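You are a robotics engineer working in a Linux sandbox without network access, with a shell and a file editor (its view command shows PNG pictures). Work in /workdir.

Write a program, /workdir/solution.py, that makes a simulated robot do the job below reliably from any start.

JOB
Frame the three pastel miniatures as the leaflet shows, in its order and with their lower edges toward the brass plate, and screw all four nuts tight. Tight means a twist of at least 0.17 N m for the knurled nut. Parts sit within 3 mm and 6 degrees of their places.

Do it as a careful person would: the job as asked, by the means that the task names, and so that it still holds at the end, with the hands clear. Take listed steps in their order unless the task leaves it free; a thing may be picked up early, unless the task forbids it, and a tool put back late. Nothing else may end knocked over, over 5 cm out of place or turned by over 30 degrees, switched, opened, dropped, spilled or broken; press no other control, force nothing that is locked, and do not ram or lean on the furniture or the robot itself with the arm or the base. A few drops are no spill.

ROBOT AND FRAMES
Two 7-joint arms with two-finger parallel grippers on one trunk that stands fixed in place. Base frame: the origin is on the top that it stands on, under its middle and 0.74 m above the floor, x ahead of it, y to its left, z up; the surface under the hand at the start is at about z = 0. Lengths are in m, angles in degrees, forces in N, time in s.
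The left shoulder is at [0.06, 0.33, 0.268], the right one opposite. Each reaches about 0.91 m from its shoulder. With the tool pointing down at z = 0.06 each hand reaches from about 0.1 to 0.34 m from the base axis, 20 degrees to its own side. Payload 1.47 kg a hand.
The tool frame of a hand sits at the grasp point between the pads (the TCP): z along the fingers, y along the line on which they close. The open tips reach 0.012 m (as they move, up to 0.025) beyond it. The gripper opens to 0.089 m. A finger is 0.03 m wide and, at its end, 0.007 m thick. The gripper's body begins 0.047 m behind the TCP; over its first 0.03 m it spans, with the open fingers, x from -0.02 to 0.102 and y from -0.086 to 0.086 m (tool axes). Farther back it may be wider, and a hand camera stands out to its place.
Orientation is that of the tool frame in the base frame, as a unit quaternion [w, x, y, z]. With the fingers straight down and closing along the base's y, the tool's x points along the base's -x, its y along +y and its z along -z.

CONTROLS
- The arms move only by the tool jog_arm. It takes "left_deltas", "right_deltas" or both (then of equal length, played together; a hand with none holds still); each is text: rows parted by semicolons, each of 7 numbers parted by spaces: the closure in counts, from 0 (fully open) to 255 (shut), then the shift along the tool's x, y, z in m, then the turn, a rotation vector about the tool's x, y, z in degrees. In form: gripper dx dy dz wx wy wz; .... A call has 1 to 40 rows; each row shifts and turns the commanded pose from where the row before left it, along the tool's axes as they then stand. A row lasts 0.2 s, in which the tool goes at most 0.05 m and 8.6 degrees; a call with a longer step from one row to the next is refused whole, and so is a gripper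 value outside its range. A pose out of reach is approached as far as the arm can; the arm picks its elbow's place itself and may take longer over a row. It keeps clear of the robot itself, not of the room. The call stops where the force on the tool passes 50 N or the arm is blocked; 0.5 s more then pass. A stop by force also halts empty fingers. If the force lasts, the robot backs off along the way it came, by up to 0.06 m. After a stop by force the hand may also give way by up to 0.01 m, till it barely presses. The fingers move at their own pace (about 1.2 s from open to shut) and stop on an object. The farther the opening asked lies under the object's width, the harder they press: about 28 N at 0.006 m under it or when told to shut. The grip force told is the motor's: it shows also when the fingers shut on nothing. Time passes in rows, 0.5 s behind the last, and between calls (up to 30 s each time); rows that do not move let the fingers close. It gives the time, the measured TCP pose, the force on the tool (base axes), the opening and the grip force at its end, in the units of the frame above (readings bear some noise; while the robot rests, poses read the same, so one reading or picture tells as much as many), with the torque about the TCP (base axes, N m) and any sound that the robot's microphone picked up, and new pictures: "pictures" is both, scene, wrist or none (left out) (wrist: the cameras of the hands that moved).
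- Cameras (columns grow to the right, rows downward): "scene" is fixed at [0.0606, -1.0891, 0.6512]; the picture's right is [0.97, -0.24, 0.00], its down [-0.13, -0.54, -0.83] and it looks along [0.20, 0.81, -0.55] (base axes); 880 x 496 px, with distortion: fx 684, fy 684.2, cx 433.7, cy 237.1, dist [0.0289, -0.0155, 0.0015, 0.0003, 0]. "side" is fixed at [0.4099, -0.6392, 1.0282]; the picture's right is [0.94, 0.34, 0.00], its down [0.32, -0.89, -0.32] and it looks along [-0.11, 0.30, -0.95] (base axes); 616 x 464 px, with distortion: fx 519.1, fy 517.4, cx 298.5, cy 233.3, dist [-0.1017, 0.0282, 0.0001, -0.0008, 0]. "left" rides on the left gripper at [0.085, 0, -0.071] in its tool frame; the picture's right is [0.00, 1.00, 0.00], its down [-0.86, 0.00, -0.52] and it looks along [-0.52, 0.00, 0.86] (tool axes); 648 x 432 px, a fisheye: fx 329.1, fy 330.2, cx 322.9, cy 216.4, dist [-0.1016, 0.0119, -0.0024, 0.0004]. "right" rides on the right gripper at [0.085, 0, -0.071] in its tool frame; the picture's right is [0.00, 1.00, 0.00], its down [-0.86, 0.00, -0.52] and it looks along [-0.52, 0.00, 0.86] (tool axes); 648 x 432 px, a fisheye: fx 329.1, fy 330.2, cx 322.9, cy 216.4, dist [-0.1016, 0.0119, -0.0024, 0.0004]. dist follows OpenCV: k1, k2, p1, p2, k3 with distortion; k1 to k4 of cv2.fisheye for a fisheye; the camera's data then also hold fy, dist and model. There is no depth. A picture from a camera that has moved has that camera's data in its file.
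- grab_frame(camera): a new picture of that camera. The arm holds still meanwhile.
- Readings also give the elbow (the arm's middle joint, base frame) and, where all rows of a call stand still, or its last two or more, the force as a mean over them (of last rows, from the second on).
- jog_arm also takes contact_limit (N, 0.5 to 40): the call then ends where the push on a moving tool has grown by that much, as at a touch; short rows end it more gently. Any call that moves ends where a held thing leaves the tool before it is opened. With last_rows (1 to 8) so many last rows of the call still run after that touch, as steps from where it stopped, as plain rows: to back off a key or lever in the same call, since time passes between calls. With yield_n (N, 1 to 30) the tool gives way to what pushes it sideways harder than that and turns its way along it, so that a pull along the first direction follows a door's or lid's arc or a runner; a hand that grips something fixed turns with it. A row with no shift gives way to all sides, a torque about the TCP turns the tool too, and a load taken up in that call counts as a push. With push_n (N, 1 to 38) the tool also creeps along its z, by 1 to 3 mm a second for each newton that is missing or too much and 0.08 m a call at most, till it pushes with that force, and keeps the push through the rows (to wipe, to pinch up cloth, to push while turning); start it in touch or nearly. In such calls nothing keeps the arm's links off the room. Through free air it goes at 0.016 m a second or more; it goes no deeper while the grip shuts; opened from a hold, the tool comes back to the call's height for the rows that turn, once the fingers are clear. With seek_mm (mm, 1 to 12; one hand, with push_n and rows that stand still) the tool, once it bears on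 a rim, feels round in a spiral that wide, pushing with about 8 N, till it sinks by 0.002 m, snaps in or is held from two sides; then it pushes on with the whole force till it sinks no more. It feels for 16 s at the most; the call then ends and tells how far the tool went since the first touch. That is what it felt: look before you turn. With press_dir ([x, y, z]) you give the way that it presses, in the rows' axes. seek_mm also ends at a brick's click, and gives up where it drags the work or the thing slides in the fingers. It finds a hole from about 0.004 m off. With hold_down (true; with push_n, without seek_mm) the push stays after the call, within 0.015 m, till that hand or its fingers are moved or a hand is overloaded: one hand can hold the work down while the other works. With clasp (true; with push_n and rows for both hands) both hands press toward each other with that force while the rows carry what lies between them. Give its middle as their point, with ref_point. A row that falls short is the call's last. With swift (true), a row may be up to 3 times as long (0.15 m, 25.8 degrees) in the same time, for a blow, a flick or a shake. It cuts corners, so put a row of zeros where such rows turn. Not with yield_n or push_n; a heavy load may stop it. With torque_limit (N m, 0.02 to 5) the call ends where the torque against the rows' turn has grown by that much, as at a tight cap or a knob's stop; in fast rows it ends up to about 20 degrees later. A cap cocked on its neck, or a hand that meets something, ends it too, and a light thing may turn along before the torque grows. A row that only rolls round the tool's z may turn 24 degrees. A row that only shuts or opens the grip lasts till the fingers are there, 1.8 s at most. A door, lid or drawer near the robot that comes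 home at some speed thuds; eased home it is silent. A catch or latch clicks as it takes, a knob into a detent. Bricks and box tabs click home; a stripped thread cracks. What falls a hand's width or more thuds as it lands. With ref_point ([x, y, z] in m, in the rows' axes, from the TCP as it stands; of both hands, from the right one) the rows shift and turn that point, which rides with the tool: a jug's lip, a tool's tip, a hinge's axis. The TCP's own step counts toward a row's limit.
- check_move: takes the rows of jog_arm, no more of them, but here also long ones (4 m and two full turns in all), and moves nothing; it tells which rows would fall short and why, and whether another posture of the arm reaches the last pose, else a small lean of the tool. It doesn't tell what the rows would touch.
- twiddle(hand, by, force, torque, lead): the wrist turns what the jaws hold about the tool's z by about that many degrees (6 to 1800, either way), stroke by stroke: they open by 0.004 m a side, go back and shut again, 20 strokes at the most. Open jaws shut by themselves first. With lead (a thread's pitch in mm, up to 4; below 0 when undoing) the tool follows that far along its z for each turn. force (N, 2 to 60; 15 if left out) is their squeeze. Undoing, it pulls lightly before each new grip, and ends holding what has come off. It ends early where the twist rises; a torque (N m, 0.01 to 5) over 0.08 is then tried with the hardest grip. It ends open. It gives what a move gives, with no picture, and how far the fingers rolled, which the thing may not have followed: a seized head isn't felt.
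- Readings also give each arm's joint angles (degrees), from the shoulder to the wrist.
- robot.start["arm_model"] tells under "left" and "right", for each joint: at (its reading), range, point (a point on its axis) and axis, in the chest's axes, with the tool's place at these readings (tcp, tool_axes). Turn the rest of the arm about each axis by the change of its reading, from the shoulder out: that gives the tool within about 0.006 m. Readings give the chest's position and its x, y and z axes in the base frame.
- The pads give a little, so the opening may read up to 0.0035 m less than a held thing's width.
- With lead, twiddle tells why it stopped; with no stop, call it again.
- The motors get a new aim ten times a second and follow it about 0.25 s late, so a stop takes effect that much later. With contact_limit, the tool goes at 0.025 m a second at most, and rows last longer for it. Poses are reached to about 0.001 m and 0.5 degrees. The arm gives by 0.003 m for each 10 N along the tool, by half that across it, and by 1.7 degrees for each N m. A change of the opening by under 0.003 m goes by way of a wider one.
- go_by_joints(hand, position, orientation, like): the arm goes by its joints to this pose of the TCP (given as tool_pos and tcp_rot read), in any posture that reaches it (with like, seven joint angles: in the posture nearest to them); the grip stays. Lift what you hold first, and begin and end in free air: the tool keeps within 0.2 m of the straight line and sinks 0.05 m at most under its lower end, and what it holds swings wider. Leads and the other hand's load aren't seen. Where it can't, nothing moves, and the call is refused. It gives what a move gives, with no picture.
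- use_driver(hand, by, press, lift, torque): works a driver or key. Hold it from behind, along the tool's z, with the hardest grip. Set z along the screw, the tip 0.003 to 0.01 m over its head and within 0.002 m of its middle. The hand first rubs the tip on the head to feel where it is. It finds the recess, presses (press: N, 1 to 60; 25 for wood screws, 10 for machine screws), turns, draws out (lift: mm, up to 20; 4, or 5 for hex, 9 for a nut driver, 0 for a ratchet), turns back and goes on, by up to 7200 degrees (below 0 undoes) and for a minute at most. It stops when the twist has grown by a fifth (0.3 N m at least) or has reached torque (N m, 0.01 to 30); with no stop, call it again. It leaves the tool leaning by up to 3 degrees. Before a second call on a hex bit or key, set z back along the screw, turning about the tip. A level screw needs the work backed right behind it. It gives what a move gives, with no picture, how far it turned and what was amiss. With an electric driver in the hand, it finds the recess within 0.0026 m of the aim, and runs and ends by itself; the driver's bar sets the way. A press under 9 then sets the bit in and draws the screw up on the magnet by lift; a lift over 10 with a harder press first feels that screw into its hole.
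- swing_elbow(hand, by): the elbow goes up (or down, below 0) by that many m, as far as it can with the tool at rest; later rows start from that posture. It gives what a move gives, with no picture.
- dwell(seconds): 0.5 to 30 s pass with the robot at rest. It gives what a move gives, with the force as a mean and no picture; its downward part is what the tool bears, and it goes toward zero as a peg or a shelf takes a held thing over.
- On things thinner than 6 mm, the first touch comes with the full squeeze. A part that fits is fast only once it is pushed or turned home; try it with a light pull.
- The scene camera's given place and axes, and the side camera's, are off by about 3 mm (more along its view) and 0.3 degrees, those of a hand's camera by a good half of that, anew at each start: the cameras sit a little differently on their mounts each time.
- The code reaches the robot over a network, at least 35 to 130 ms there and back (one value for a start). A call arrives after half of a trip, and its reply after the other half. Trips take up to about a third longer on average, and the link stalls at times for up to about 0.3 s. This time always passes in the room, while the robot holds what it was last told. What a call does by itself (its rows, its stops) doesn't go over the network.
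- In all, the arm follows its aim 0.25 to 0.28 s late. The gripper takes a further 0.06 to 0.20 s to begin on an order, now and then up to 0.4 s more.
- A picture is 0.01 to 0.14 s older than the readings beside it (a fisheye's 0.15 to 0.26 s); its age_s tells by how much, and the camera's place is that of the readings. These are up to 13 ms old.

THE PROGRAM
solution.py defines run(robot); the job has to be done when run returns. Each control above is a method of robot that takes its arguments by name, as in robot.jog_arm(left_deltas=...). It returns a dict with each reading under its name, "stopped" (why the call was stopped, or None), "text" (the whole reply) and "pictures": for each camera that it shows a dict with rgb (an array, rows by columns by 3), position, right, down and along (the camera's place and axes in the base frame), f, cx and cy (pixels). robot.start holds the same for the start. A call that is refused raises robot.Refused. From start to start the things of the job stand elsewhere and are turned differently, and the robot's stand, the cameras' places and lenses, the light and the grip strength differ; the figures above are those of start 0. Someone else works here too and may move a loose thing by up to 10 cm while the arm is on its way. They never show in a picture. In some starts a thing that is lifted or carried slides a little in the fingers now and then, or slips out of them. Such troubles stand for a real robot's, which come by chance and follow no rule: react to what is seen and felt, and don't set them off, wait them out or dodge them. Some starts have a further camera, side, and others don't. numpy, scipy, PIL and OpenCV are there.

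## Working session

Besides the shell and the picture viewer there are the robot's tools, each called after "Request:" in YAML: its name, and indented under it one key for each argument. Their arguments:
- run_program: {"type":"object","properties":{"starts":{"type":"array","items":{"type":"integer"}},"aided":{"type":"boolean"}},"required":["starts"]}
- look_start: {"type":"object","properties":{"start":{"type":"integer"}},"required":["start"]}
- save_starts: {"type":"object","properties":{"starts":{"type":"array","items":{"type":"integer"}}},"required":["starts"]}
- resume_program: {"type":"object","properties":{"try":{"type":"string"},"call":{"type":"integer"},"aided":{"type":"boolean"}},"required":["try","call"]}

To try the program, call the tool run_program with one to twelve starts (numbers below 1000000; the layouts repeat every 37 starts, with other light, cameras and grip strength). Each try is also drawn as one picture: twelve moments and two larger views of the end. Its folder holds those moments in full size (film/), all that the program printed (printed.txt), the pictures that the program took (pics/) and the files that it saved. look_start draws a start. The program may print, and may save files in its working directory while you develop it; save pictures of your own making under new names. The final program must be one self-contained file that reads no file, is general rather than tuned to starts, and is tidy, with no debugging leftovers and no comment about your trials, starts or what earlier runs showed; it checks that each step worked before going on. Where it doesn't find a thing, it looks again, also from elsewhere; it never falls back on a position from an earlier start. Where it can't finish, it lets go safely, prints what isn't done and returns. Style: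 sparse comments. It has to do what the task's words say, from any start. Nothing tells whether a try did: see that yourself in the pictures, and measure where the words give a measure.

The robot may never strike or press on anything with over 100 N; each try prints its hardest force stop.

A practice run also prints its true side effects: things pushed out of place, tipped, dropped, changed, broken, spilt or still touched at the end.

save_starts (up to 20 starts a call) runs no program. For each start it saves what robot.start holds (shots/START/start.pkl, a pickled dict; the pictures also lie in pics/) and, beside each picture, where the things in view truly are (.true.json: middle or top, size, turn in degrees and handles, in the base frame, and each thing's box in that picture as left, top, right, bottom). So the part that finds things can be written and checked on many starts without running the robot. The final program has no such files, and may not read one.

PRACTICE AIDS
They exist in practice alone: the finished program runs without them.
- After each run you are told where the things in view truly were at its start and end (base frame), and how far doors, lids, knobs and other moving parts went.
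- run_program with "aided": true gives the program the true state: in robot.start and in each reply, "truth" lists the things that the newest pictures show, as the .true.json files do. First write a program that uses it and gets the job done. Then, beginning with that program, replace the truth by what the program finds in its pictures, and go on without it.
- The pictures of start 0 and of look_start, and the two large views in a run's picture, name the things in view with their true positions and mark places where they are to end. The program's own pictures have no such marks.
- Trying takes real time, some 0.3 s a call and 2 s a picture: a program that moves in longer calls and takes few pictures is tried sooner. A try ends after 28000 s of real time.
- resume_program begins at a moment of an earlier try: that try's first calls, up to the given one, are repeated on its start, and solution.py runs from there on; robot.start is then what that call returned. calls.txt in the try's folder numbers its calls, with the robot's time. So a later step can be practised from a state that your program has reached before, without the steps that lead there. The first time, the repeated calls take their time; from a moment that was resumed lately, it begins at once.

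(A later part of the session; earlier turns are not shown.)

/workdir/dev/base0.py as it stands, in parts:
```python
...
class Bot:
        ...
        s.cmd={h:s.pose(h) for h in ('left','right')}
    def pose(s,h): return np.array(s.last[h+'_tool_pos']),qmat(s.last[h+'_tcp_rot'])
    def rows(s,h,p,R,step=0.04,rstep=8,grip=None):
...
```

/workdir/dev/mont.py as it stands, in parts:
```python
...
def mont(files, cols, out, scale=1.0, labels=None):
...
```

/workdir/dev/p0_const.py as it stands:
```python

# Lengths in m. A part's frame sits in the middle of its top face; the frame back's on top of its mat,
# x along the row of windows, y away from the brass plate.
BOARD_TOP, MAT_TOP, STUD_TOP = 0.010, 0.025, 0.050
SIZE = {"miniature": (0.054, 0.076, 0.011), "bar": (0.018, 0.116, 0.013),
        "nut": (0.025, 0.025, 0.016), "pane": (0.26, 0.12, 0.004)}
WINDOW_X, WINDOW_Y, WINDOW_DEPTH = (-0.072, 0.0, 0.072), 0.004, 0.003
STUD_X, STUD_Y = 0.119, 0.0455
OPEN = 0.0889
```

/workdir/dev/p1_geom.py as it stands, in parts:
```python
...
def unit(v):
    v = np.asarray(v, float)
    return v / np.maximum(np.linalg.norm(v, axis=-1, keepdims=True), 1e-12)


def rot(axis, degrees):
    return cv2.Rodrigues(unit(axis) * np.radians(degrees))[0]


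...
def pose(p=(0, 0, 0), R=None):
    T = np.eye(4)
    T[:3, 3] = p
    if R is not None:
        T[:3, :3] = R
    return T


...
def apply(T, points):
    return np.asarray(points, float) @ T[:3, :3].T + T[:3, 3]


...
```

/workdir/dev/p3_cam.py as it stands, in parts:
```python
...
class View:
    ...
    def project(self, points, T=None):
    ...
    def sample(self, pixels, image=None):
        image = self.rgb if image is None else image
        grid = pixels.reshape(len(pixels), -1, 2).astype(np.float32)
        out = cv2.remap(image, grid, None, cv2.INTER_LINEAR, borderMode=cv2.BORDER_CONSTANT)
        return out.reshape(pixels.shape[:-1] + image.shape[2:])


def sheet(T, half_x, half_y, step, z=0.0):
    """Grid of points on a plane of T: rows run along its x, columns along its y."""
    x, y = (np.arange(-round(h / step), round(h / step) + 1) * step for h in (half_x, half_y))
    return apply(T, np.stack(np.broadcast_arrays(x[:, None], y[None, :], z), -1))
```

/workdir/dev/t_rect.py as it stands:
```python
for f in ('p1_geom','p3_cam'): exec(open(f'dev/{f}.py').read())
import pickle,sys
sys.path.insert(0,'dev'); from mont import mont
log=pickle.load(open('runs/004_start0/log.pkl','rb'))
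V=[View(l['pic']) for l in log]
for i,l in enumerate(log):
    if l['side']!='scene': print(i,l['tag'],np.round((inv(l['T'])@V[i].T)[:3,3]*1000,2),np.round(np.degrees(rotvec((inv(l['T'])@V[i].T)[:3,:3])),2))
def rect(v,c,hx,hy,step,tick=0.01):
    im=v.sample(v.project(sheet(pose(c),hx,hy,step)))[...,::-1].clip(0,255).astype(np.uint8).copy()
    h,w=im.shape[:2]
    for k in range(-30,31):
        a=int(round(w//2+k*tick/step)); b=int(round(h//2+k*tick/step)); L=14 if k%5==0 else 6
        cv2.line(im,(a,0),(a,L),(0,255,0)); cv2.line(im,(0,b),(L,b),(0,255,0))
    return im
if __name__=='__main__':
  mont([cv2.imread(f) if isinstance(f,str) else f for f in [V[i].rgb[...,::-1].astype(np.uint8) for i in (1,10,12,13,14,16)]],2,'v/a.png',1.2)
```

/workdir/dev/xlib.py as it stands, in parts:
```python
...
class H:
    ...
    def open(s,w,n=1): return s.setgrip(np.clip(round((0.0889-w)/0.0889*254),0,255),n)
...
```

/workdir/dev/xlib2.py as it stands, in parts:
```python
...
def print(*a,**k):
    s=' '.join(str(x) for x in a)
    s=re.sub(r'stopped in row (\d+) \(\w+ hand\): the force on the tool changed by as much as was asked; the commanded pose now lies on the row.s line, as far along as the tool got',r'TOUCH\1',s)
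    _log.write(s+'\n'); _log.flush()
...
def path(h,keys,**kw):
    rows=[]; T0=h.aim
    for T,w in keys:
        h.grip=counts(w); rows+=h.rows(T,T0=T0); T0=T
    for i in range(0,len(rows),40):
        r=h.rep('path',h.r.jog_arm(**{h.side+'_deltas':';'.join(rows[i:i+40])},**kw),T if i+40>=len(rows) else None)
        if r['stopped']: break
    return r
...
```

```bash
cd /workdir; cat dev/xlib.py dev/xlib2.py dev/xlib3.py
```

```text
import pickle, time
np.set_printoptions(precision=4,suppress=True,linewidth=200)
class H:
    def __init__(s,robot,side,state):
        s.r=robot; s.side=side; s.st=state; s.grip=0 if s.g('opening')>0.087 else int(np.clip(round((0.0889-s.g('opening'))/0.0003496)+(40 if s.g('gripper_force')>5 else 0),0,255)); s.aim=s.T
        d=robot.start
        am=d.get('arm_model') or pickle.load(open('/workdir/shots/0/start.pkl','rb'))['arm_model']
        s.chain=Chain(am[side],pose(d['chest position'],np.array(d['chest axes']).T))
    def g(s,k): return s.st[s.side+'_'+k]
    @property
    def T(s):
        w,x,y,z=s.g('tcp_rot'); return pose(s.g('tool_pos'),Rotation.from_quat([x,y,z,w]).as_matrix())
    @property
    def q(s): return np.radians(s.g('joint angles'))
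    def rep(s,tag,r,T=None):
        s.st.update(r); e=''
        if T is not None: e='err %s %s'%(np.round((s.T[:3,3]-T[:3,3])*1000,1),np.round(np.degrees(rotvec(s.T[:3,:3]@T[:3,:3].T)),2))
        print(s.side[0],tag,s.T[:3,3],e,'STOP '+r['stopped'] if r['stopped'] else '','F',s.g('ft_force'),'M',s.g('wrist_torque'),'o',s.g('opening'),s.g('gripper_force'),np.round(np.degrees(s.q)).astype(int),'t',r['time'])
        if T is not None: s.aim=T if not r['stopped'] and gap(T,s.T)[0]<0.004 else s.T
        extra={k:v for k,v in r.items() if not k.startswith(('left_','right_','chest','text','time','truth','pictures','stopped','left joints','right joints'))}
        if extra: print('    ',extra)
        return r
    def rows(s,T,step=0.04,rstep=8,T0=None):
        T0=s.aim if T0 is None else T0
        rv=rotvec(T0[:3,:3].T@T[:3,:3]); d=T[:3,3]-T0[:3,3]
        n=int(max(1,np.ceil(np.linalg.norm(d)/step),np.ceil(np.degrees(np.linalg.norm(rv))/rstep)))
        out=[];R=T0[:3,:3]
        for i in range(n):
            out.append('%d %.5f %.5f %.5f %.3f %.3f %.3f'%(s.grip,*(R.T@d/n),*np.degrees(rv/n)))
            R=R@cv2.Rodrigues(rv/n)[0]
        return out
    def move(s,T,step=0.04,rstep=8,still=0,**kw):
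        rows=s.rows(T,step,rstep)+['%d 0 0 0 0 0 0'%s.grip]*still
        return s.rep('jog',s.r.jog_arm(**{s.side+'_deltas':';'.join(rows[:40])},**kw),T)
    def by(s,d,**kw): return s.move(shifted(s.aim,d),**kw)
    def setgrip(s,g,n=1,**kw):
        s.grip=int(g); return s.rep('grip',s.r.jog_arm(**{s.side+'_deltas':';'.join(['%d 0 0 0 0 0 0'%s.grip]*n)},**kw))
    def open(s,w,n=1): return s.setgrip(np.clip(round((0.0889-w)/0.0889*254),0,255),n)
    def natural(s,T):
        d=T[:3,3]-s.chain.shoulder; sg=s.chain.axes[0][2]
        best=None
        for j7 in (-120,0,120):
            seed=np.radians([sg*heading(d),0,0,120,0,60,j7]); q=s.chain.solve(T,seed,rest=seed)
            if q is not None and (best is None or abs(q[2])+abs(q[4])<abs(best[2])+abs(best[4])): best=q
        return best
    def go(s,T,q=None):
        q=s.natural(T) if q is None else q
        x,y,z,w=Rotation.from_matrix(T[:3,:3]).as_quat()
        kw={} if q is None else dict(like=[float(v) for v in np.degrees(q).round(1)])
        print('   like',kw)
        try: return s.rep('go',s.r.go_by_joints(hand=s.side,position=[float(v) for v in T[:3,3]],orientation=[float(v) for v in (w,x,y,z)],**kw),T)
        except s.r.Refused as e: print('REFUSED',e)
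    def shot(s,tag='',cam=None):
        r=s.r.grab_frame(camera=cam or s.side)
        s.st.setdefault('log',[]).append(dict(tag=tag,side=cam or s.side,T=s.T,q=s.q,opening=s.g('opening'),pic=r['pictures'][cam or s.side],truth=r.get('truth')))
        return r
def setup(robot):
    st=dict(robot.start); return H(robot,'left',st),H(robot,'right',st),st
def savelog(st): pickle.dump(st.get('log',[]),open('log.pkl','wb'))
def tru(r,name):
    return [(t['centre'],t['yaw'],t['tilt']) for t in r.get('truth',{}).get('things',[]) if name in t['name']] if isinstance(r.get('truth'),dict) else [(t['centre'],t['yaw'],t['tilt']) for t in r.get('truth',[]) if name in t['name']]
import sys
_log=open('log.txt','w')
def print(*a,**k):
    s=' '.join(str(x) for x in a)
    s=re.sub(r'stopped in row (\d+) \(\w+ hand\): the force on the tool changed by as much as was asked; the commanded pose now lies on the row.s line, as far along as the tool got',r'TOUCH\1',s)
    _log.write(s+'\n'); _log.flush()
def settle(h,T,**kw):
    return h.move(T,still=2)
def counts(w): return int(np.clip(round((OPEN-w)/0.0003496),0,255))
def path(h,keys,**kw):
    rows=[]; T0=h.aim
    for T,w in keys:
        h.grip=counts(w); rows+=h.rows(T,T0=T0); T0=T
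    for i in range(0,len(rows),40):
        r=h.rep('path',h.r.jog_arm(**{h.side+'_deltas':';'.join(rows[i:i+40])},**kw),T if i+40>=len(rows) else None)
        if r['stopped']: break
    return r
def spatula(P,phi,dip,w,d,e=0.0):
    f=1 if phi>=0 else -1
    z=np.array([np.sin(np.radians(phi)),np.cos(np.radians(phi)),0]); y=-Z*f; x=np.cross(y,z)
    R=rot(np.cross(Z,z),dip)@np.c_[x,y,z]
    return P@pose([e-f*0.015/np.cos(np.radians(phi)),-0.06,-0.004],R)@pose([0.015,-f*w/2,d-reach(w)])
def blend(keys,n):
    keys=np.array(keys,float)
    return np.vstack([np.linspace(a,b,m+1)[1:] for a,b,m in zip(keys,keys[1:],n)])
def grasp_put(h,kind,Tp,Tt,tag,across=0):
    w,l,t=SIZE[kind]; lift={'miniature':0.0045,'bar':0.003,'nut':0.004}[kind]
    best=None
    for a in (90,-90):
        G=pose([0,0,-t+lift+reach(w)],downward(a)); q1=h.natural(shifted(Tp@G,[0,0,0.05])); q2=h.natural(shifted(Tt@G,[0,0,0.05]))
        if q1 is None or q2 is None: continue
        c=max(abs(q1[6]),abs(q2[6]))+abs(q1[2])+abs(q2[2])
        if best is None or c<best[0]: best=c,G
    G=best[1]
    h.go(shifted(Tp@G,[0,0,0.12])); h.open(min(w+0.024,OPEN)); h.move(shifted(Tp@G,[0,0,0.05]),still=2); h.shot('pre '+tag)
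    h.move(shifted(Tp@G,[0,0,0.015])); settle(h,Tp@G,step=0.01); h.setgrip(counts(w-0.01),3); h.shot('held '+tag)
    Gc=G.copy(); 
    h.by([0,0,0.1]); h.go(shifted(Tt@G,[0,0,0.12]))
    up={'miniature':0.015,'bar':0.036,'nut':0.018}[kind]
    settle(h,shifted(Tt@G,[0,0,up])); h.shot('over '+tag)
    return G
def clear(h,q,F):
    c=C[h]; b=c.balls(q); T=c.forward(q)[0]; hb=placed(T,hand_balls(0.004)); o=C['left' if h=='right' else 'right']
    ob=np.vstack([MAST,capsule(o.shoulder*[1,1,0],o.shoulder,0.06,7),[[*o.shoulder,0.11]]])
    mov=np.vstack([b[14:],hb]); loc=apply(inv(F),mov[:,:3])
    leaf=np.where(np.abs(loc[:,0])<0.28+mov[:,3],(0.11+0.72*(mov[:,2])-loc[:,1])*0.81,1)-mov[:,3]
    return min(room_to_balls(mov,ob),room_to_balls(np.vstack([b[22:],hb]),b[:13]),(b[9:,2]-b[9:,3]).min()-0.01,leaf.min(),(0.31-loc[:,1]-mov[:,3]).min())
rng=np.random.default_rng(0)
def sols(h,T,F,n=10):
    c=C[h]; out=[]
    for j5 in (-110,-60,0,60,110):
      for j7 in (-90,90):
        w=T[:3,3]-0.25*T[:3,2]-c.shoulder
        seed=np.radians([c.mirror*heading(w),10,0,130,j5,40,j7]); q=c.solve(T,seed,rounds=30)
        if q is not None: out.append((clear(h,q,F),q))
    return sorted(out,key=lambda t:-t[0])

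def lookT(target,yaw,dist,lean=0):
    R=downward(yaw)@rot(Y,lean)
    cam=np.array([0.085,0,-0.071]); d=unit([-0.26,0,0.966])
    return pose(np.array(target)-R@(cam+d*dist),R)
def pane_keys(phi):
    D=0.016+0.015*abs(np.tan(np.radians(phi)))
    def on_rests(P,t): return P@turned_about([0,0.035,-0.004],X,-t)
    def on_bars(P,t): return P@turned_about([0,0.06,-0.004],X,-t)
    take=blend([(0,26,0.056,D),(5,17,0.056,D),(15,0,0.056,D),(15,0,0.012,D)],[3,6,11])
    down=blend([(13,0,0.004,D),(13,6,0.016,D),(12,14,0.036,D-0.004),(8,20,0.052,0.016),(0,27,0.052,0.009)],[3,5,4,10])
    return D,on_rests,on_bars,take,down
```

```bash
cd /workdir; cat dev/e4.py dev/e5.py dev/t_ba.py dev/mont.py; ls runs shots/0 shots/0/pics; python3 -c "
import json
d=json.load(open('shots/0/pics/000_left.true.json'))
print(json.dumps(d)[:3000])
"
```

```text
def run(robot):
    L,R,st=setup(robot); h=L
    F=pose([0.428,0.15,MAT_TOP],rot(Z,-90))
    R.go(pose([0.3,-0.55,0.3],downward(-40)))
    h.go(F@pose([0,-0.03,0.15],downward(180))); h.setgrip(255,3)
    for p in ([0.036,0.0],[0,0],[-STUD_X,-STUD_Y]):
        h.move(F@pose([*p,0.065],downward(180))); h.by([0,0,-0.05],step=0.0015,contact_limit=3); h.by([0,0,0.04])
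    h.by([0,0,0.08])
    for k,(n,x,y,z,a) in enumerate([('sunset',0.141,-0.219,0.011,31),('birch',0.324,0.313,0.021,3),('moonlight',0.225,0.019,0.021,-57)]):
        Tt=F@pose([WINDOW_X[k],WINDOW_Y,0.008])
        G=grasp_put(h,'miniature',pose([x,y,z],rot(Z,a)),Tt,n)
        h.by([0,0,-0.02],step=0.002,contact_limit=4); print('   miss z',(h.T@inv(G)-Tt)[:3,3]*1000)
        h.open(0.061); h.by([0,0,0.08],still=2); r=h.shot('done '+n); print(tru(r,n))
    for k,(x,y,a) in enumerate([(0.378,-0.2,-7),(0.502,-0.085,-169)]):
        Tt=F@pose([STUD_X*(2*k-1),0,0.013])
        G=grasp_put(h,'bar',pose([x,y,0.023],rot(Z,a)),Tt,'bar')
        h.by([0,0,-0.042],step=0.002,contact_limit=8); print('   miss z',(h.T@inv(G)-Tt)[:3,3]*1000)
        h.open(0.024); h.by([0,0,0.08],still=2); r=h.shot('done bar'); print(tru(r,'bar'),tru(r,'back'))
    h.go(pose([0.4,0.5,0.25],downward(0)))
    savelog(st)
def run(robot):
    global C
    L,R,st=setup(robot); h=L; C={'left':L.chain,'right':R.chain}
    F=pose([0.428,0.154,MAT_TOP],rot(Z,-90))
    Tt=F@pose([STUD_X,0,0.013])
    h.go(pose([0.45,-0.1,0.2],downward(0)))
    G=grasp_put(h,'bar',pose([0.463,-0.139,0.023],rot(Z,-173)),Tt,'bar')
    h.by([0,0,-0.040],step=0.002,contact_limit=8); print('   miss z',(h.T@inv(G)-Tt)[:3,3]*1000)
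    h.open(0.024); h.by([0,0,0.08],still=2); r=h.shot('done bar'); print(tru(r,'bar'),tru(r,'back'))
    h.go(pose([0.4,0.45,0.25],downward(0)))
    phi=35; D,on_rests,on_bars,take,down=pane_keys(phi)
    P=pose([0.373,0.425,0.042],rot(Z,180))
    T0=spatula(P,phi,26,0.056,-0.012)
    c,q=sols('left',shifted(T0,[0,0,0.1]),F)[0]; print(c,np.degrees(q))
    h.open(0.056); h.go(shifted(T0,[0,0,0.1]),q)
    h.move(shifted(T0,[0,0,-0.003]),step=0.02)
    h.move(shifted(spatula(P,phi,26,0.056,D),[0,0,-0.003]),step=0.005,contact_limit=6); h.shot('in','scene')
    path(h,[(spatula(on_rests(P,t),phi,dp,w,d),w) for t,dp,w,d in take]); r=h.shot('lifted','scene'); print(tru(r,'pane'))
    G=spatula(np.eye(4),phi,0,0.004,D)
    path(h,[(on_rests(P,15)@G,0.0)]*4)
    h.by([0,0,0.08],step=0.02,still=2); r=h.shot('held','scene'); print(tru(r,'pane')); h.shot('held')
    Pt=F@pose([0,0,0.017]); T1=shifted(on_bars(Pt,12)@G,[0,0,0.08])
    c,q=sols('left',T1,F)[0]; print(c,np.degrees(q))
    h.go(T1,q); r=h.shot('carried','scene'); print(tru(r,'pane'))
    h.move(shifted(on_bars(Pt,8)@G,[0,0,0.018]),step=0.02,still=2)
    for x,yaw,dist in ((0.1,90,0.16),(0.0,90,0.25),(0.0,30,0.25),(-0.08,90,0.16)):
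        R.go(lookT(apply(F,[x,0.03,0.025]),yaw,dist)); R.by([0,0,0],still=1); r=R.shot('pane over'); print(tru(r,'pane'), (h.T@inv(G))[:3,3])
    savelog(st)
exec(open('dev/t_rect.py').read().split("for i,l in")[0])
np.set_printoptions(precision=3,suppress=True,linewidth=200)
MOUNT=pose([0.085,0,-0.071],np.array([[0,1,0],[-0.8564,0,-0.5163],[-0.5163,0,0.8564]]).T)
MOUNT[:3,:3]=Rotation.from_matrix(MOUNT[:3,:3]).as_matrix()
def loop(cx,cy,hx,hy,z,n=12,sign=1):
    P=[];N=[]
    s=np.linspace(-0.88,0.88,n)
    for d in (1,-1):
        P+= [[cx+d*hx,cy+t*hy,z] for t in s]; N+=[[sign*d,0,0]]*n
        P+= [[cx+t*hx,cy+d*hy,z] for t in s]; N+=[[0,sign*d,0]]*n
    return P,N
def model(d):
    hu,hv,wu,wv,pitch,wc=d
    P,N=loop(0,0,hu,hv,0,20)
    for k in (-1,0,1):
        p,n=loop(wc,k*pitch,wu,wv,0,12,-1); P+=p;N+=n
    return np.array(P),np.array(N,float)
def measure(v,T,P,N,rng):
    a=v.project(P,T); t=unit(v.project(P+np.cross(Z,N)*1e-4,T)-a); n=np.c_[-t[:,1],t[:,0]]
    n*=np.sign(((v.project(P+N*1e-4,T)-a)*n).sum(1))[:,None]
    s=np.arange(-rng,rng+.01,0.25)
    g=v.rgb.mean(2)
    prof=sum(v.sample(a[:,None]+s[None,:,None]*n[:,None]+k*t[:,None],g) for k in (-1,0,1))/3
    d=prof[:,:-4]-prof[:,4:]; s=s[2:-2]; i=d.argmax(1); ok=(i>1)&(i<len(s)-2)&(d.max(1)>12)&(a[:,1]<255)&(a[:,1]>3)&(np.hypot(*(a-v.middle).T)<300)
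    w=np.maximum(d-0.5*d.max(1,keepdims=True),0)*(np.abs(np.arange(len(s))[None]-i[:,None])<6)
    off=(w*s).sum(1)/np.maximum(w.sum(1),1e-6)
    return a+off[:,None]*n,n,ok
idx=range(10)
def unpack(x):
    return MOUNT@twist(x[:6]),pose(x[6:9],rot(Z,x[9])),x[10:16],x[16]
x=np.r_[np.zeros(6),0.428,-0.25,0.022,0,0.06,0.13,0.04,0.029,0.07,0.004,0]
def res(x,M,pv=None):
    Xc,F,d,b=unpack(x); P,N=model(d); P=apply(F,P); out=[]
    for k,i in enumerate(idx):
        m,n,ok=M[k]; T=log[i]['T']@Xc
        if pv is not None: T=shifted(T,pv[k])
        out.append((((V[i].project(P,T)-m)*n).sum(1)+b)[ok])
    return out
for rng in (14,8,4,3):
    Xc,F,d,b=unpack(x); P,N=model(d)
    M=[measure(V[i],log[i]['T']@Xc,apply(F,P),N,rng) for i in idx]
    x=least_squares(lambda x:np.concatenate(res(x,M)),x,loss='cauchy',f_scale=rng/8,x_scale=1e-3).x
    print(rng,x[:3]*1e3,np.degrees(x[3:6]),x[6:9]*1e3,x[9],x[10:16]*1e3,x[16],[round(1.48*np.median(np.abs(r)),2) for r in res(x,M)])
pv=least_squares(lambda p:np.concatenate(res(x,M,p.reshape(-1,3))),np.zeros(30),loss='cauchy',f_scale=0.4,x_scale=1e-3).x.reshape(-1,3)
print(pv*1e3,[round(1.48*np.median(np.abs(r)),2) for r in res(x,M,pv)])
pickle.dump(x,open('dev/ba0.pkl','wb'))
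import sys, cv2, numpy as np
def mont(files, cols, out, scale=1.0, labels=None):
    ims=[]
    for i,f in enumerate(files):
        im=cv2.imread(f) if isinstance(f,str) else f
        if im is None: im=np.zeros((100,100,3),np.uint8)
        im=cv2.resize(im,None,fx=scale,fy=scale,interpolation=cv2.INTER_AREA if scale<1 else cv2.INTER_CUBIC)
        if labels: cv2.putText(im,str(labels[i]),(4,16),0,0.55,(0,255,255),1,cv2.LINE_AA)
        ims.append(im)
    h=max(i.shape[0] for i in ims); w=max(i.shape[1] for i in ims)
    rows=(len(ims)+cols-1)//cols
    M=np.zeros((rows*h,cols*w,3),np.uint8)
    for i,im in enumerate(ims):
        r,c=divmod(i,cols); M[r*h:r*h+im.shape[0],c*w:c*w+im.shape[1]]=im
    cv2.imwrite(out,M)
if __name__=='__main__':
    out=sys.argv[1]; cols=int(sys.argv[2]); sc=float(sys.argv[3]); fs=sys.argv[4:]
    mont(fs,cols,out,sc,[f.split('/')[-1][:-4] if 'shots' not in f else f.split('/')[1] for f in fs])
runs:
003_start0
004_start0
005_start0
006_start32
007_start32

shots/0:
pics
start.pkl

shots/0/pics:
000_left.json
000_left.png
000_left.true.json
000_right.json
000_right.png
000_right.true.json
000_scene.json
000_scene.png
000_scene.true.json
000_side.json
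000_side.png
000_side.true.json
{"time_s": 0.0, "things": [{"name": "sunset miniature", "centre": [0.184, -0.234, 0.011], "size": [0.054, 0.076, 0.011], "yaw": -121.0, "tilt": 7, "foot_top_z": [0.0, 0.022], "box": [140, -106, 235, -36]}, {"name": "birch miniature", "centre": [0.252, -0.145, 0.016], "size": [0.054, 0.076, 0.011], "yaw": -100.0, "tilt": 0, "foot_top_z": [0.01, 0.021], "box": [225, -87, 300, -17]}, {"name": "moonlight miniature", "centre": [0.288, -0.25, 0.016], "size": [0.054, 0.076, 0.011], "yaw": -90.0, "tilt": 0, "foot_top_z": [0.01, 0.021], "box": [121, -49, 214, 36]}, {"name": "spacer bar", "centre": [0.444, -0.559, 0.017], "size": [0.018, 0.116, 0.013], "yaw": -103.0, "tilt": 0, "foot_top_z": [0.01, 0.023], "box": [15, 108, 50, 190]}, {"name": "spacer bar", "centre": [0.265, -0.446, 0.017], "size": [0.018, 0.116, 0.013], "yaw": 31.0, "tilt": 0, "foot_top_z": [0.01, 0.023], "box": [31, -18, 94, 67]}, {"name": "acrylic pane", "centre": [0.373, 0.025, 0.04], "size": [0.26, 0.12, 0.004], "yaw": 0.0, "tilt": 0, "foot_top_z": [0.038, 0.042], "box": [356, -71, 555, 186]}, {"name": "knurled nut", "centre": [0.441, -0.408, 0.018], "size": [0.025, 0.025, 0.016], "yaw": -7.0, "tilt": 0, "foot_top_z": [0.01, 0.026], "box": [70, 124, 90, 149]}, {"name": "knurled nut", "centre": [0.208, -0.348, 0.008], "size": [0.025, 0.025, 0.016], "yaw": 40.0, "tilt": 0, "foot_top_z": [0.0, 0.016], "box": [93, -53, 133, -16]}, {"name": "knurled nut", "centre": [0.192, -0.539, 0.008], "size": [0.025, 0.025, 0.016], "yaw": -121.0, "tilt": 0, "foot_top_z": [0.0, 0.016]}, {"name": "knurled nut", "centre": [0.296, -0.593, 0.018], "size": [0.025, 0.025, 0.016], "yaw": -168.0, "tilt": 0, "foot_top_z": [0.01, 0.026], "box": [12, 65, 23, 85]}, {"name": "frame back", "centre": [0.428, -0.25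, 0.03], "size": [0.26, 0.12, 0.04], "yaw": -90.0, "tilt": 0, "foot_top_z": [0.01, 0.05], "box": [64, 40, 295, 173]}, {"name": "leaflet", "centre": [0.643, -0.252, 0.133], "size": [0.42, 0.193, 0.265], "yaw": -92.0, "tilt": 0, "foot_top_z": [0.0, 0.265], "box": [17, 193, 379, 466]}, {"name": "framing work board", "centre": [0.373, -0.25, 0.019], "size": [0.76, 0.3, 0.038], "yaw": -90.0, "tilt": 0, "foot_top_z": [0.0, 0.038], "box": [-7, -39, 575, 200]}]}
```

View /workdir/start0/pics/000_scene.png

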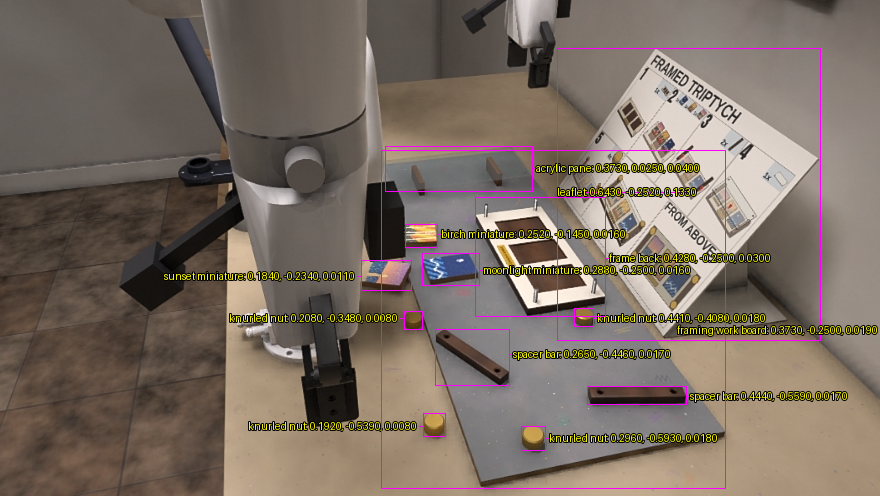

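View /workdir/start0/pics/000_left.png

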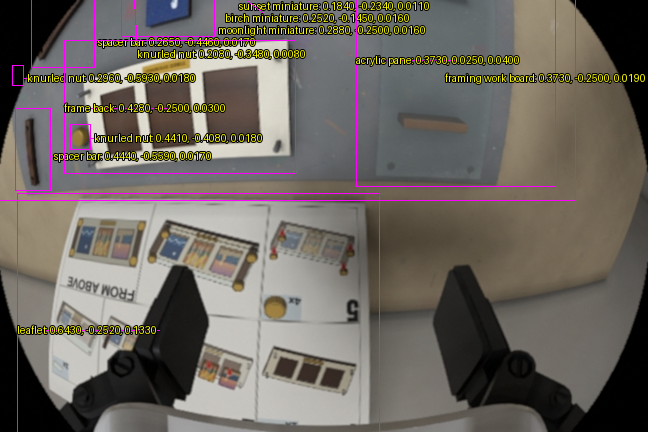

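```bash
cd /workdir; cat > /tmp/a.py <<'E'
import pickle,cv2,sys
sys.path.insert(0,'dev')
from mont import mont
for r in ('004_start0','005_start0','006_start32','007_start32'):
    L=pickle.load(open(f'runs/{r}/log.pkl','rb'))
    print(r,[(i,l['tag'],l['side'][0]) for i,l in enumerate(L)])
L=pickle.load(open('runs/004_start0/log.pkl','rb'))
L7=pickle.load(open('runs/007_start32/log.pkl','rb'))
ims=[L[i]['pic']['rgb'][...,::-1].copy() for i in (0,10,11,12,14)]+[[l for l in L7 if l['tag']=='pane over'][0]['pic']['rgb'][...,::-1].copy()]
mont(ims,2,'v/a.png')
print(L[0]['pic'].keys())
E
python3 /tmp/a.py
```

```text
004_start0 [(0, 'frame', 'r'), (1, 'frame', 'r'), (2, 'frame', 'r'), (3, 'frame', 'r'), (4, 'frame', 'r'), (5, 'frame', 'r'), (6, 'frame', 'r'), (7, 'frame', 'r'), (8, 'frame', 'r'), (9, 'frame', 'r'), (10, 'bar', 'r'), (11, 'nut', 'r'), (12, 'pane', 'l'), (13, 'pane', 'l'), (14, 'pane', 'l'), (15, 'pane', 'l'), (16, 'pane', 'l'), (17, 'pane', 'l'), (18, 'pane', 'l'), (19, 'fing', 'l'), (20, 'fing', 'l'), (21, 'fing', 'l'), (22, 'fing', 'l'), (23, 'hor', 's'), (24, 'hor', 's'), (25, 'hor', 's'), (26, 'hor', 's'), (27, 'hor', 's')]
005_start0 [(0, 'go', 'r'), (1, 'zero [0, 0, 0]', 'r'), (2, 'zero [0, 0, 0]', 'r'), (3, 'zero [0, 0, 0]', 'r'), (4, 'zero [0, 0, 0]', 'r'), (5, 'zero [0, 0, 0]', 'r'), (6, 'dwell', 'r'), (7, 'dwell', 'r'), (8, 'y [0, 0.5, 0]', 'r'), (9, 'y [0, 0.5, 0]', 'r'), (10, 'y [0, 0.5, 0]', 'r'), (11, 'y [0, 0.5, 0]', 'r'), (12, 'y [0, -0.5, 0]', 'r'), (13, 'y [0, -0.5, 0]', 'r'), (14, 'y [0, -0.5, 0]', 'r'), (15, 'y [0, -0.5, 0]', 'r'), (16, 'y [0, -0.5, 0]', 'r'), (17, 'y [0, 5, 0]', 'r'), (18, 'y [0, -5, 0]', 'r'), (19, 'x [0.5, 0, 0]', 'r'), (20, 'x [0.5, 0, 0]', 'r'), (21, 'x [0.5, 0, 0]', 'r'), (22, 'x [-0.5, 0, 0]', 'r'), (23, 'x [-0.5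, 0, 0]', 'r'), (24, 'x [-0.5, 0, 0]', 'r'), (25, 'x [5, 0, 0]', 'r'), (26, 'x [-5, 0, 0]', 'r'), (27, 'z [0, 0, -10]', 'r'), (28, 'z [0, 0, -10]', 'r'), (29, 'z [0, 0, 10]', 'r'), (30, 'z [0, 0, 10]', 'r'), (31, 'Y [0, 30, 0]', 'r'), (32, 'Y [0, -30, 0]', 'r'), (33, 'Y [0, -30, 0]', 'r'), (34, 'Y [0, 30, 0]', 'r')]
006_start32 [(0, 'pre sunset', 'l'), (1, 'held sunset', 'l'), (2, 'over sunset', 'l'), (3, 'done sunset', 'l'), (4, 'pre birch', 'l'), (5, 'held birch', 'l'), (6, 'over birch', 'l'), (7, 'done birch', 'l'), (8, 'pre moonlight', 'l'), (9, 'held moonlight', 'l'), (10, 'over moonlight', 'l'), (11, 'done moonlight', 'l'), (12, 'pre bar', 'l'), (13, 'held bar', 'l'), (14, 'over bar', 'l'), (15, 'done bar', 'l'), (16, 'pre bar', 'l'), (17, 'held bar', 'l'), (18, 'over bar', 'l'), (19, 'done bar', 'l')]
007_start32 [(0, 'pre bar', 'l'), (1, 'held bar', 'l'), (2, 'over bar', 'l'), (3, 'done bar', 'l'), (4, 'in', 's'), (5, 'lifted', 's'), (6, 'held', 's'), (7, 'held', 'l'), (8, 'carried', 's'), (9, 'pane over', 'r'), (10, 'pane over', 'r'), (11, 'pane over', 'r'), (12, 'pane over', 'r')]
dict_keys(['position', 'right', 'down', 'along', 'f', 'cx', 'cy', 'fy', 'dist', 'model', 'age_s', 'rgb'])
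```

View /workdir/v/a.png

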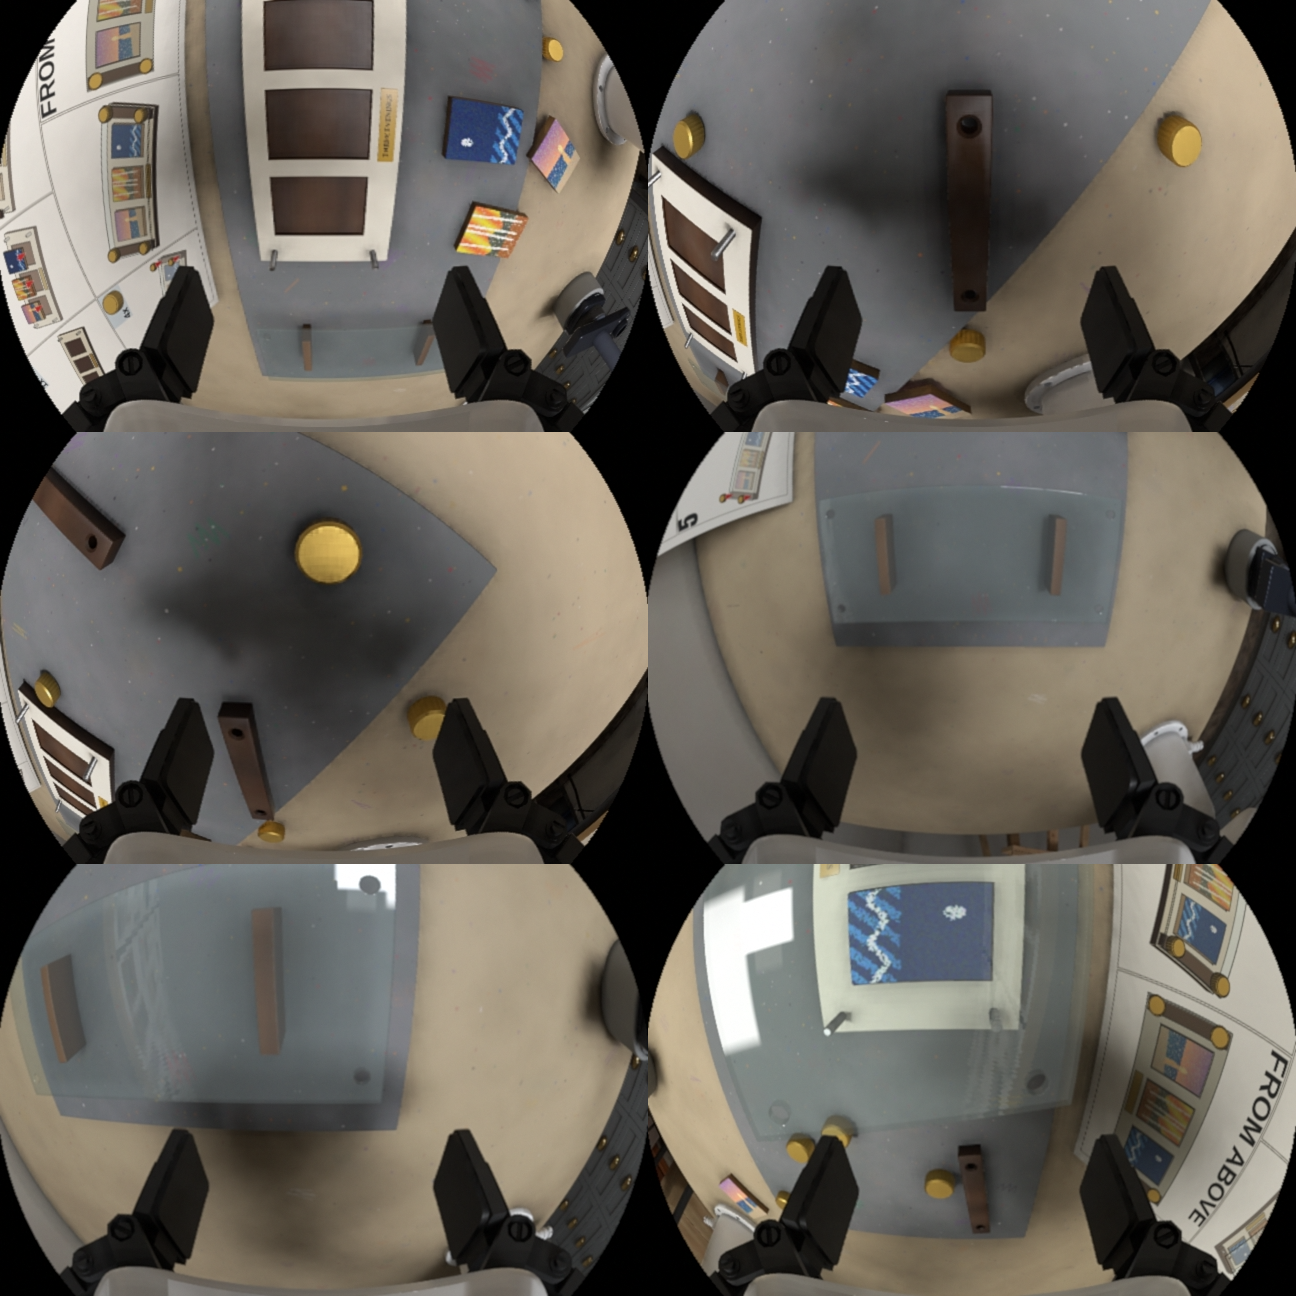

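```bash
cd /workdir; cat > /tmp/a.py <<'E'
import pickle,cv2,sys,json,os
sys.path.insert(0,'dev')
from mont import mont
exec(open('dev/p1_geom.py').read()+open('dev/p0_const.py').read()+open('dev/p3_cam.py').read())
ims=[];lab=[]
for s in range(12,40):
    d=pickle.load(open(f'shots/{s}/start.pkl','rb'))
    th={}
    for c in d['pictures']:
        for t in json.load(open(f'shots/{s}/pics/000_{c}.true.json'))['things']: th[t['name']]=t
    l=th['leaflet']; Rz=rot(Z,l['yaw']); c=np.array(l['centre'])
    u=Rz@X; up=Rz@unit([0,0.193,0.265])
    T=pose(c,np.c_[-up,u,np.cross(-up,u)])
    P=sheet(T,0.17,0.22,0.0012)
    outs=[]
    for cam in ('scene','left','side'):
        if cam not in d['pictures']: continue
        v=View(d['pictures'][cam]); im=v.sample(v.project(P))
        g=im.mean(2); sc=(im.max(2)-im.min(2)>50).mean()*(g>60).mean()**3*np.abs(cv2.Laplacian(g,cv2.CV_32F)).mean()
        outs.append((np.abs(cv2.Laplacian(cv2.GaussianBlur(g,(0,0),1),cv2.CV_32F))[(g>60)].sum(),im))
    ims.append(max(outs,key=lambda t:t[0])[1][...,::-1].astype(np.uint8).copy()); lab.append(s)
mont(ims,5,'v/a.png',0.85,lab)
E
python3 /tmp/a.py
```

```text
(no output)
```

View /workdir/v/a.png

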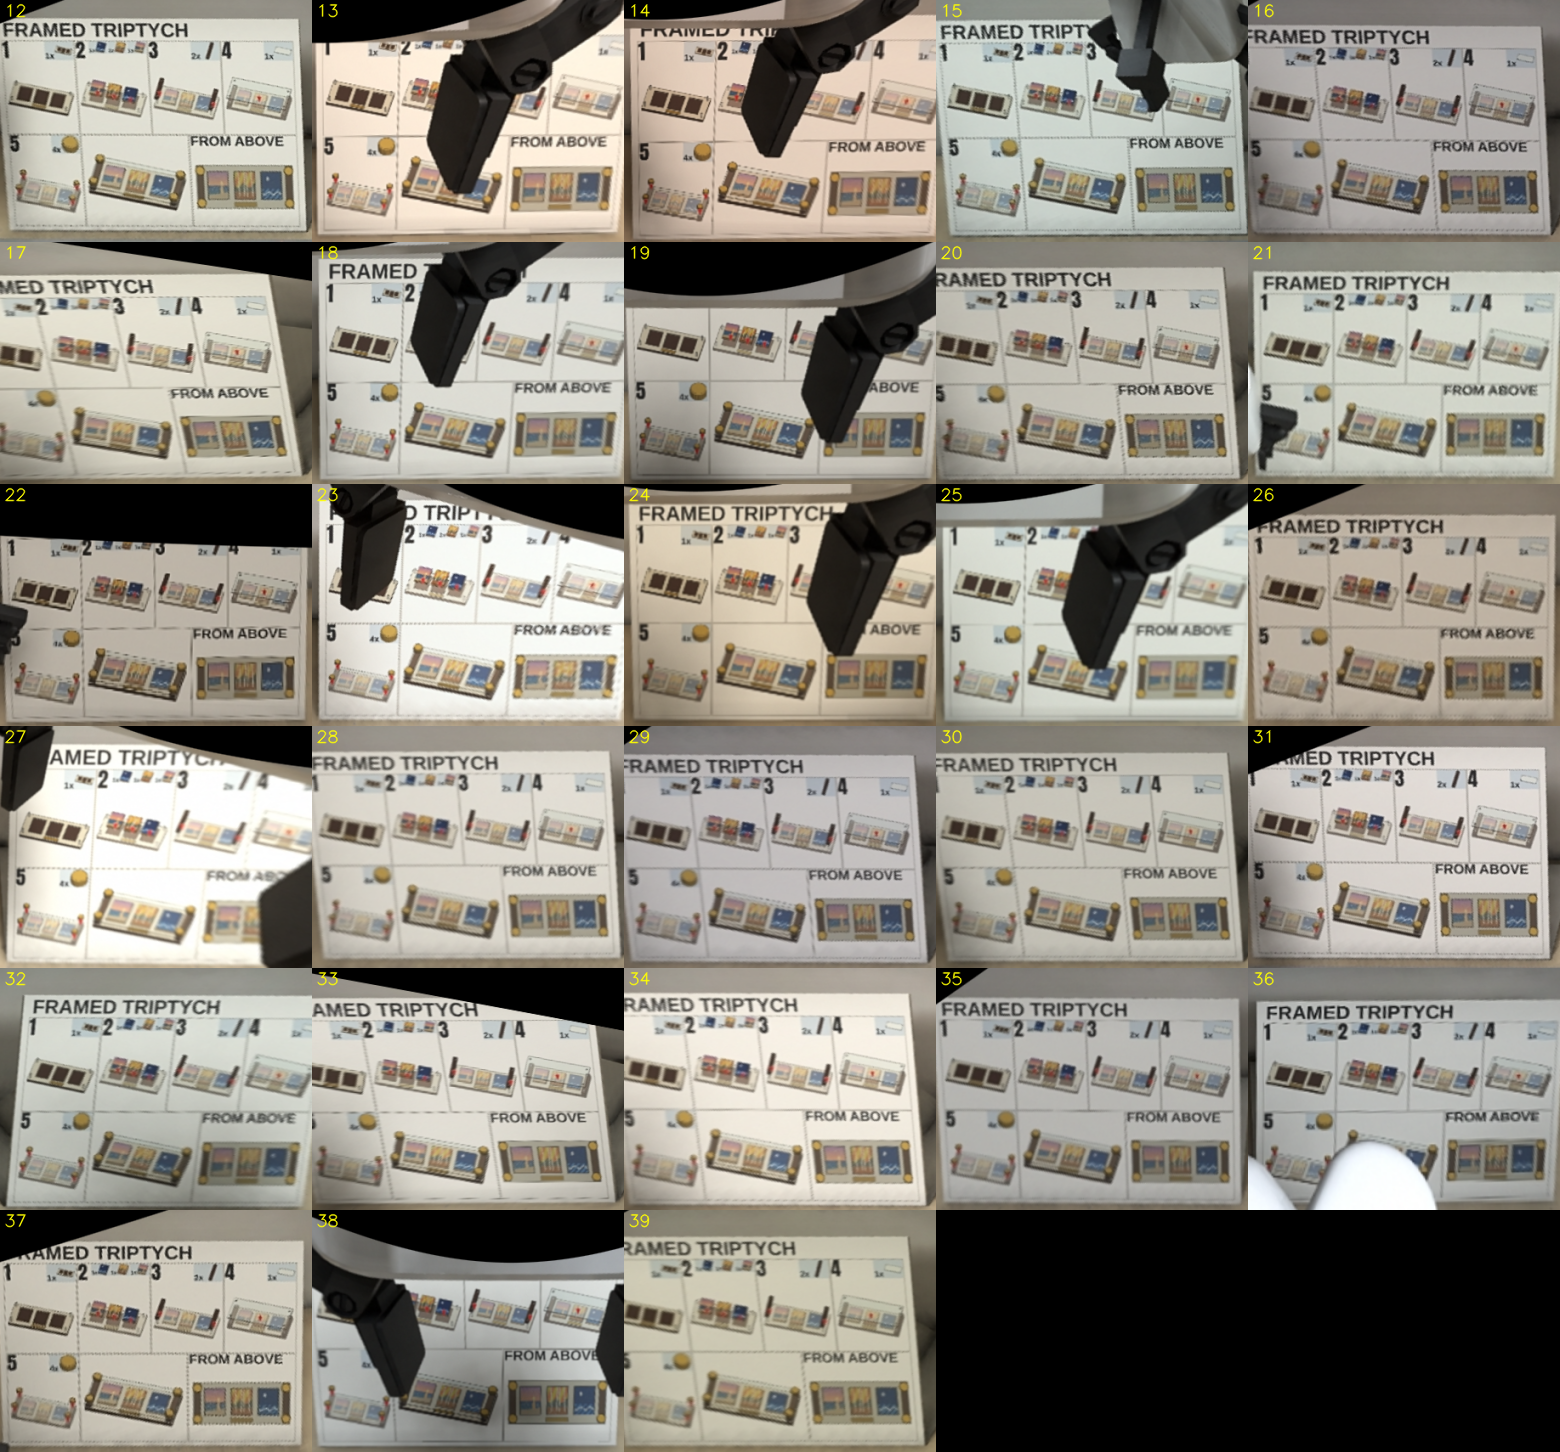

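```bash
cd /workdir; cat > /tmp/a.py <<'E'
import pickle,cv2,sys,json,os
sys.path.insert(0,'dev')
from mont import mont
exec(open('dev/p1_geom.py').read()+open('dev/p0_const.py').read()+open('dev/p3_cam.py').read())
ims=[];lab=[];TR={}
for s in range(0,37):
    d=pickle.load(open(f'shots/{s}/start.pkl','rb'))
    th={}
    for c in d['pictures']:
        for t in json.load(open(f'shots/{s}/pics/000_{c}.true.json'))['things']: th[(t['name'],tuple(t['centre']))]=t
    TR[s]=list(th.values())
    im=np.full((260,230,3),235,np.uint8); k=190
    px=lambda p:np.int32(np.c_[115-(np.atleast_2d(p)[:,1]+0.05)*k*0.8,235-np.atleast_2d(p)[:,0]*k*1.0]*1)
    im=np.full((230,310,3),235,np.uint8); k=215
    px=lambda p:np.int32(np.c_[140-(np.atleast_2d(p)[:,1])*k,210-np.atleast_2d(p)[:,0]*k]*16)
    col={'sunset':(200,80,220),'birch':(0,140,255),'moonlight':(200,60,0),'spacer':(20,30,70),'acrylic':(200,200,80),'knurled':(0,190,220),'frame':(255,255,255),'leaflet':(200,220,200),'framing':(150,150,150)}
    for t in sorted(TR[s],key=lambda t:-t['size'][0]*t['size'][1]):
        T=pose(t['centre'],rot(Z,t['yaw'])); h=np.array(t['size'])/2
        c=apply(T,np.array([[1,1,0],[1,-1,0],[-1,-1,0],[-1,1,0]])*h)
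        cv2.fillPoly(im,[px(c)],col[t['name'].split()[0]],cv2.LINE_AA,4)
        if t['tilt']>2: cv2.putText(im,str(t['tilt']),tuple(px(t['centre'])[0]//16+[3,-3]),0,0.3,(0,0,255))
    for p,r in (((0.06,0.33),0.063),((0.06,-0.33),0.063),((0.012,0),0.05)): cv2.circle(im,tuple(px(p)[0]),int(r*k*16),(90,90,90),1,cv2.LINE_AA,4)
    for h in ('left','right'): cv2.drawMarker(im,tuple(px(d[h+'_tool_pos'])[0]//16),(0,128,0),0,8)
    ims.append(im); lab.append('%d n=%d'%(s,len(TR[s])))
    cv2.putText(im,lab[-1],(2,12),0,0.45,(0,0,0)); cv2.rectangle(im,(0,0),(309,229),(0,0,0))
pickle.dump(TR,open('dev/truth.pkl','wb'))
mont(ims,6,'v/a.png',1)
E
python3 /tmp/a.py
```

```text
(no output)
```

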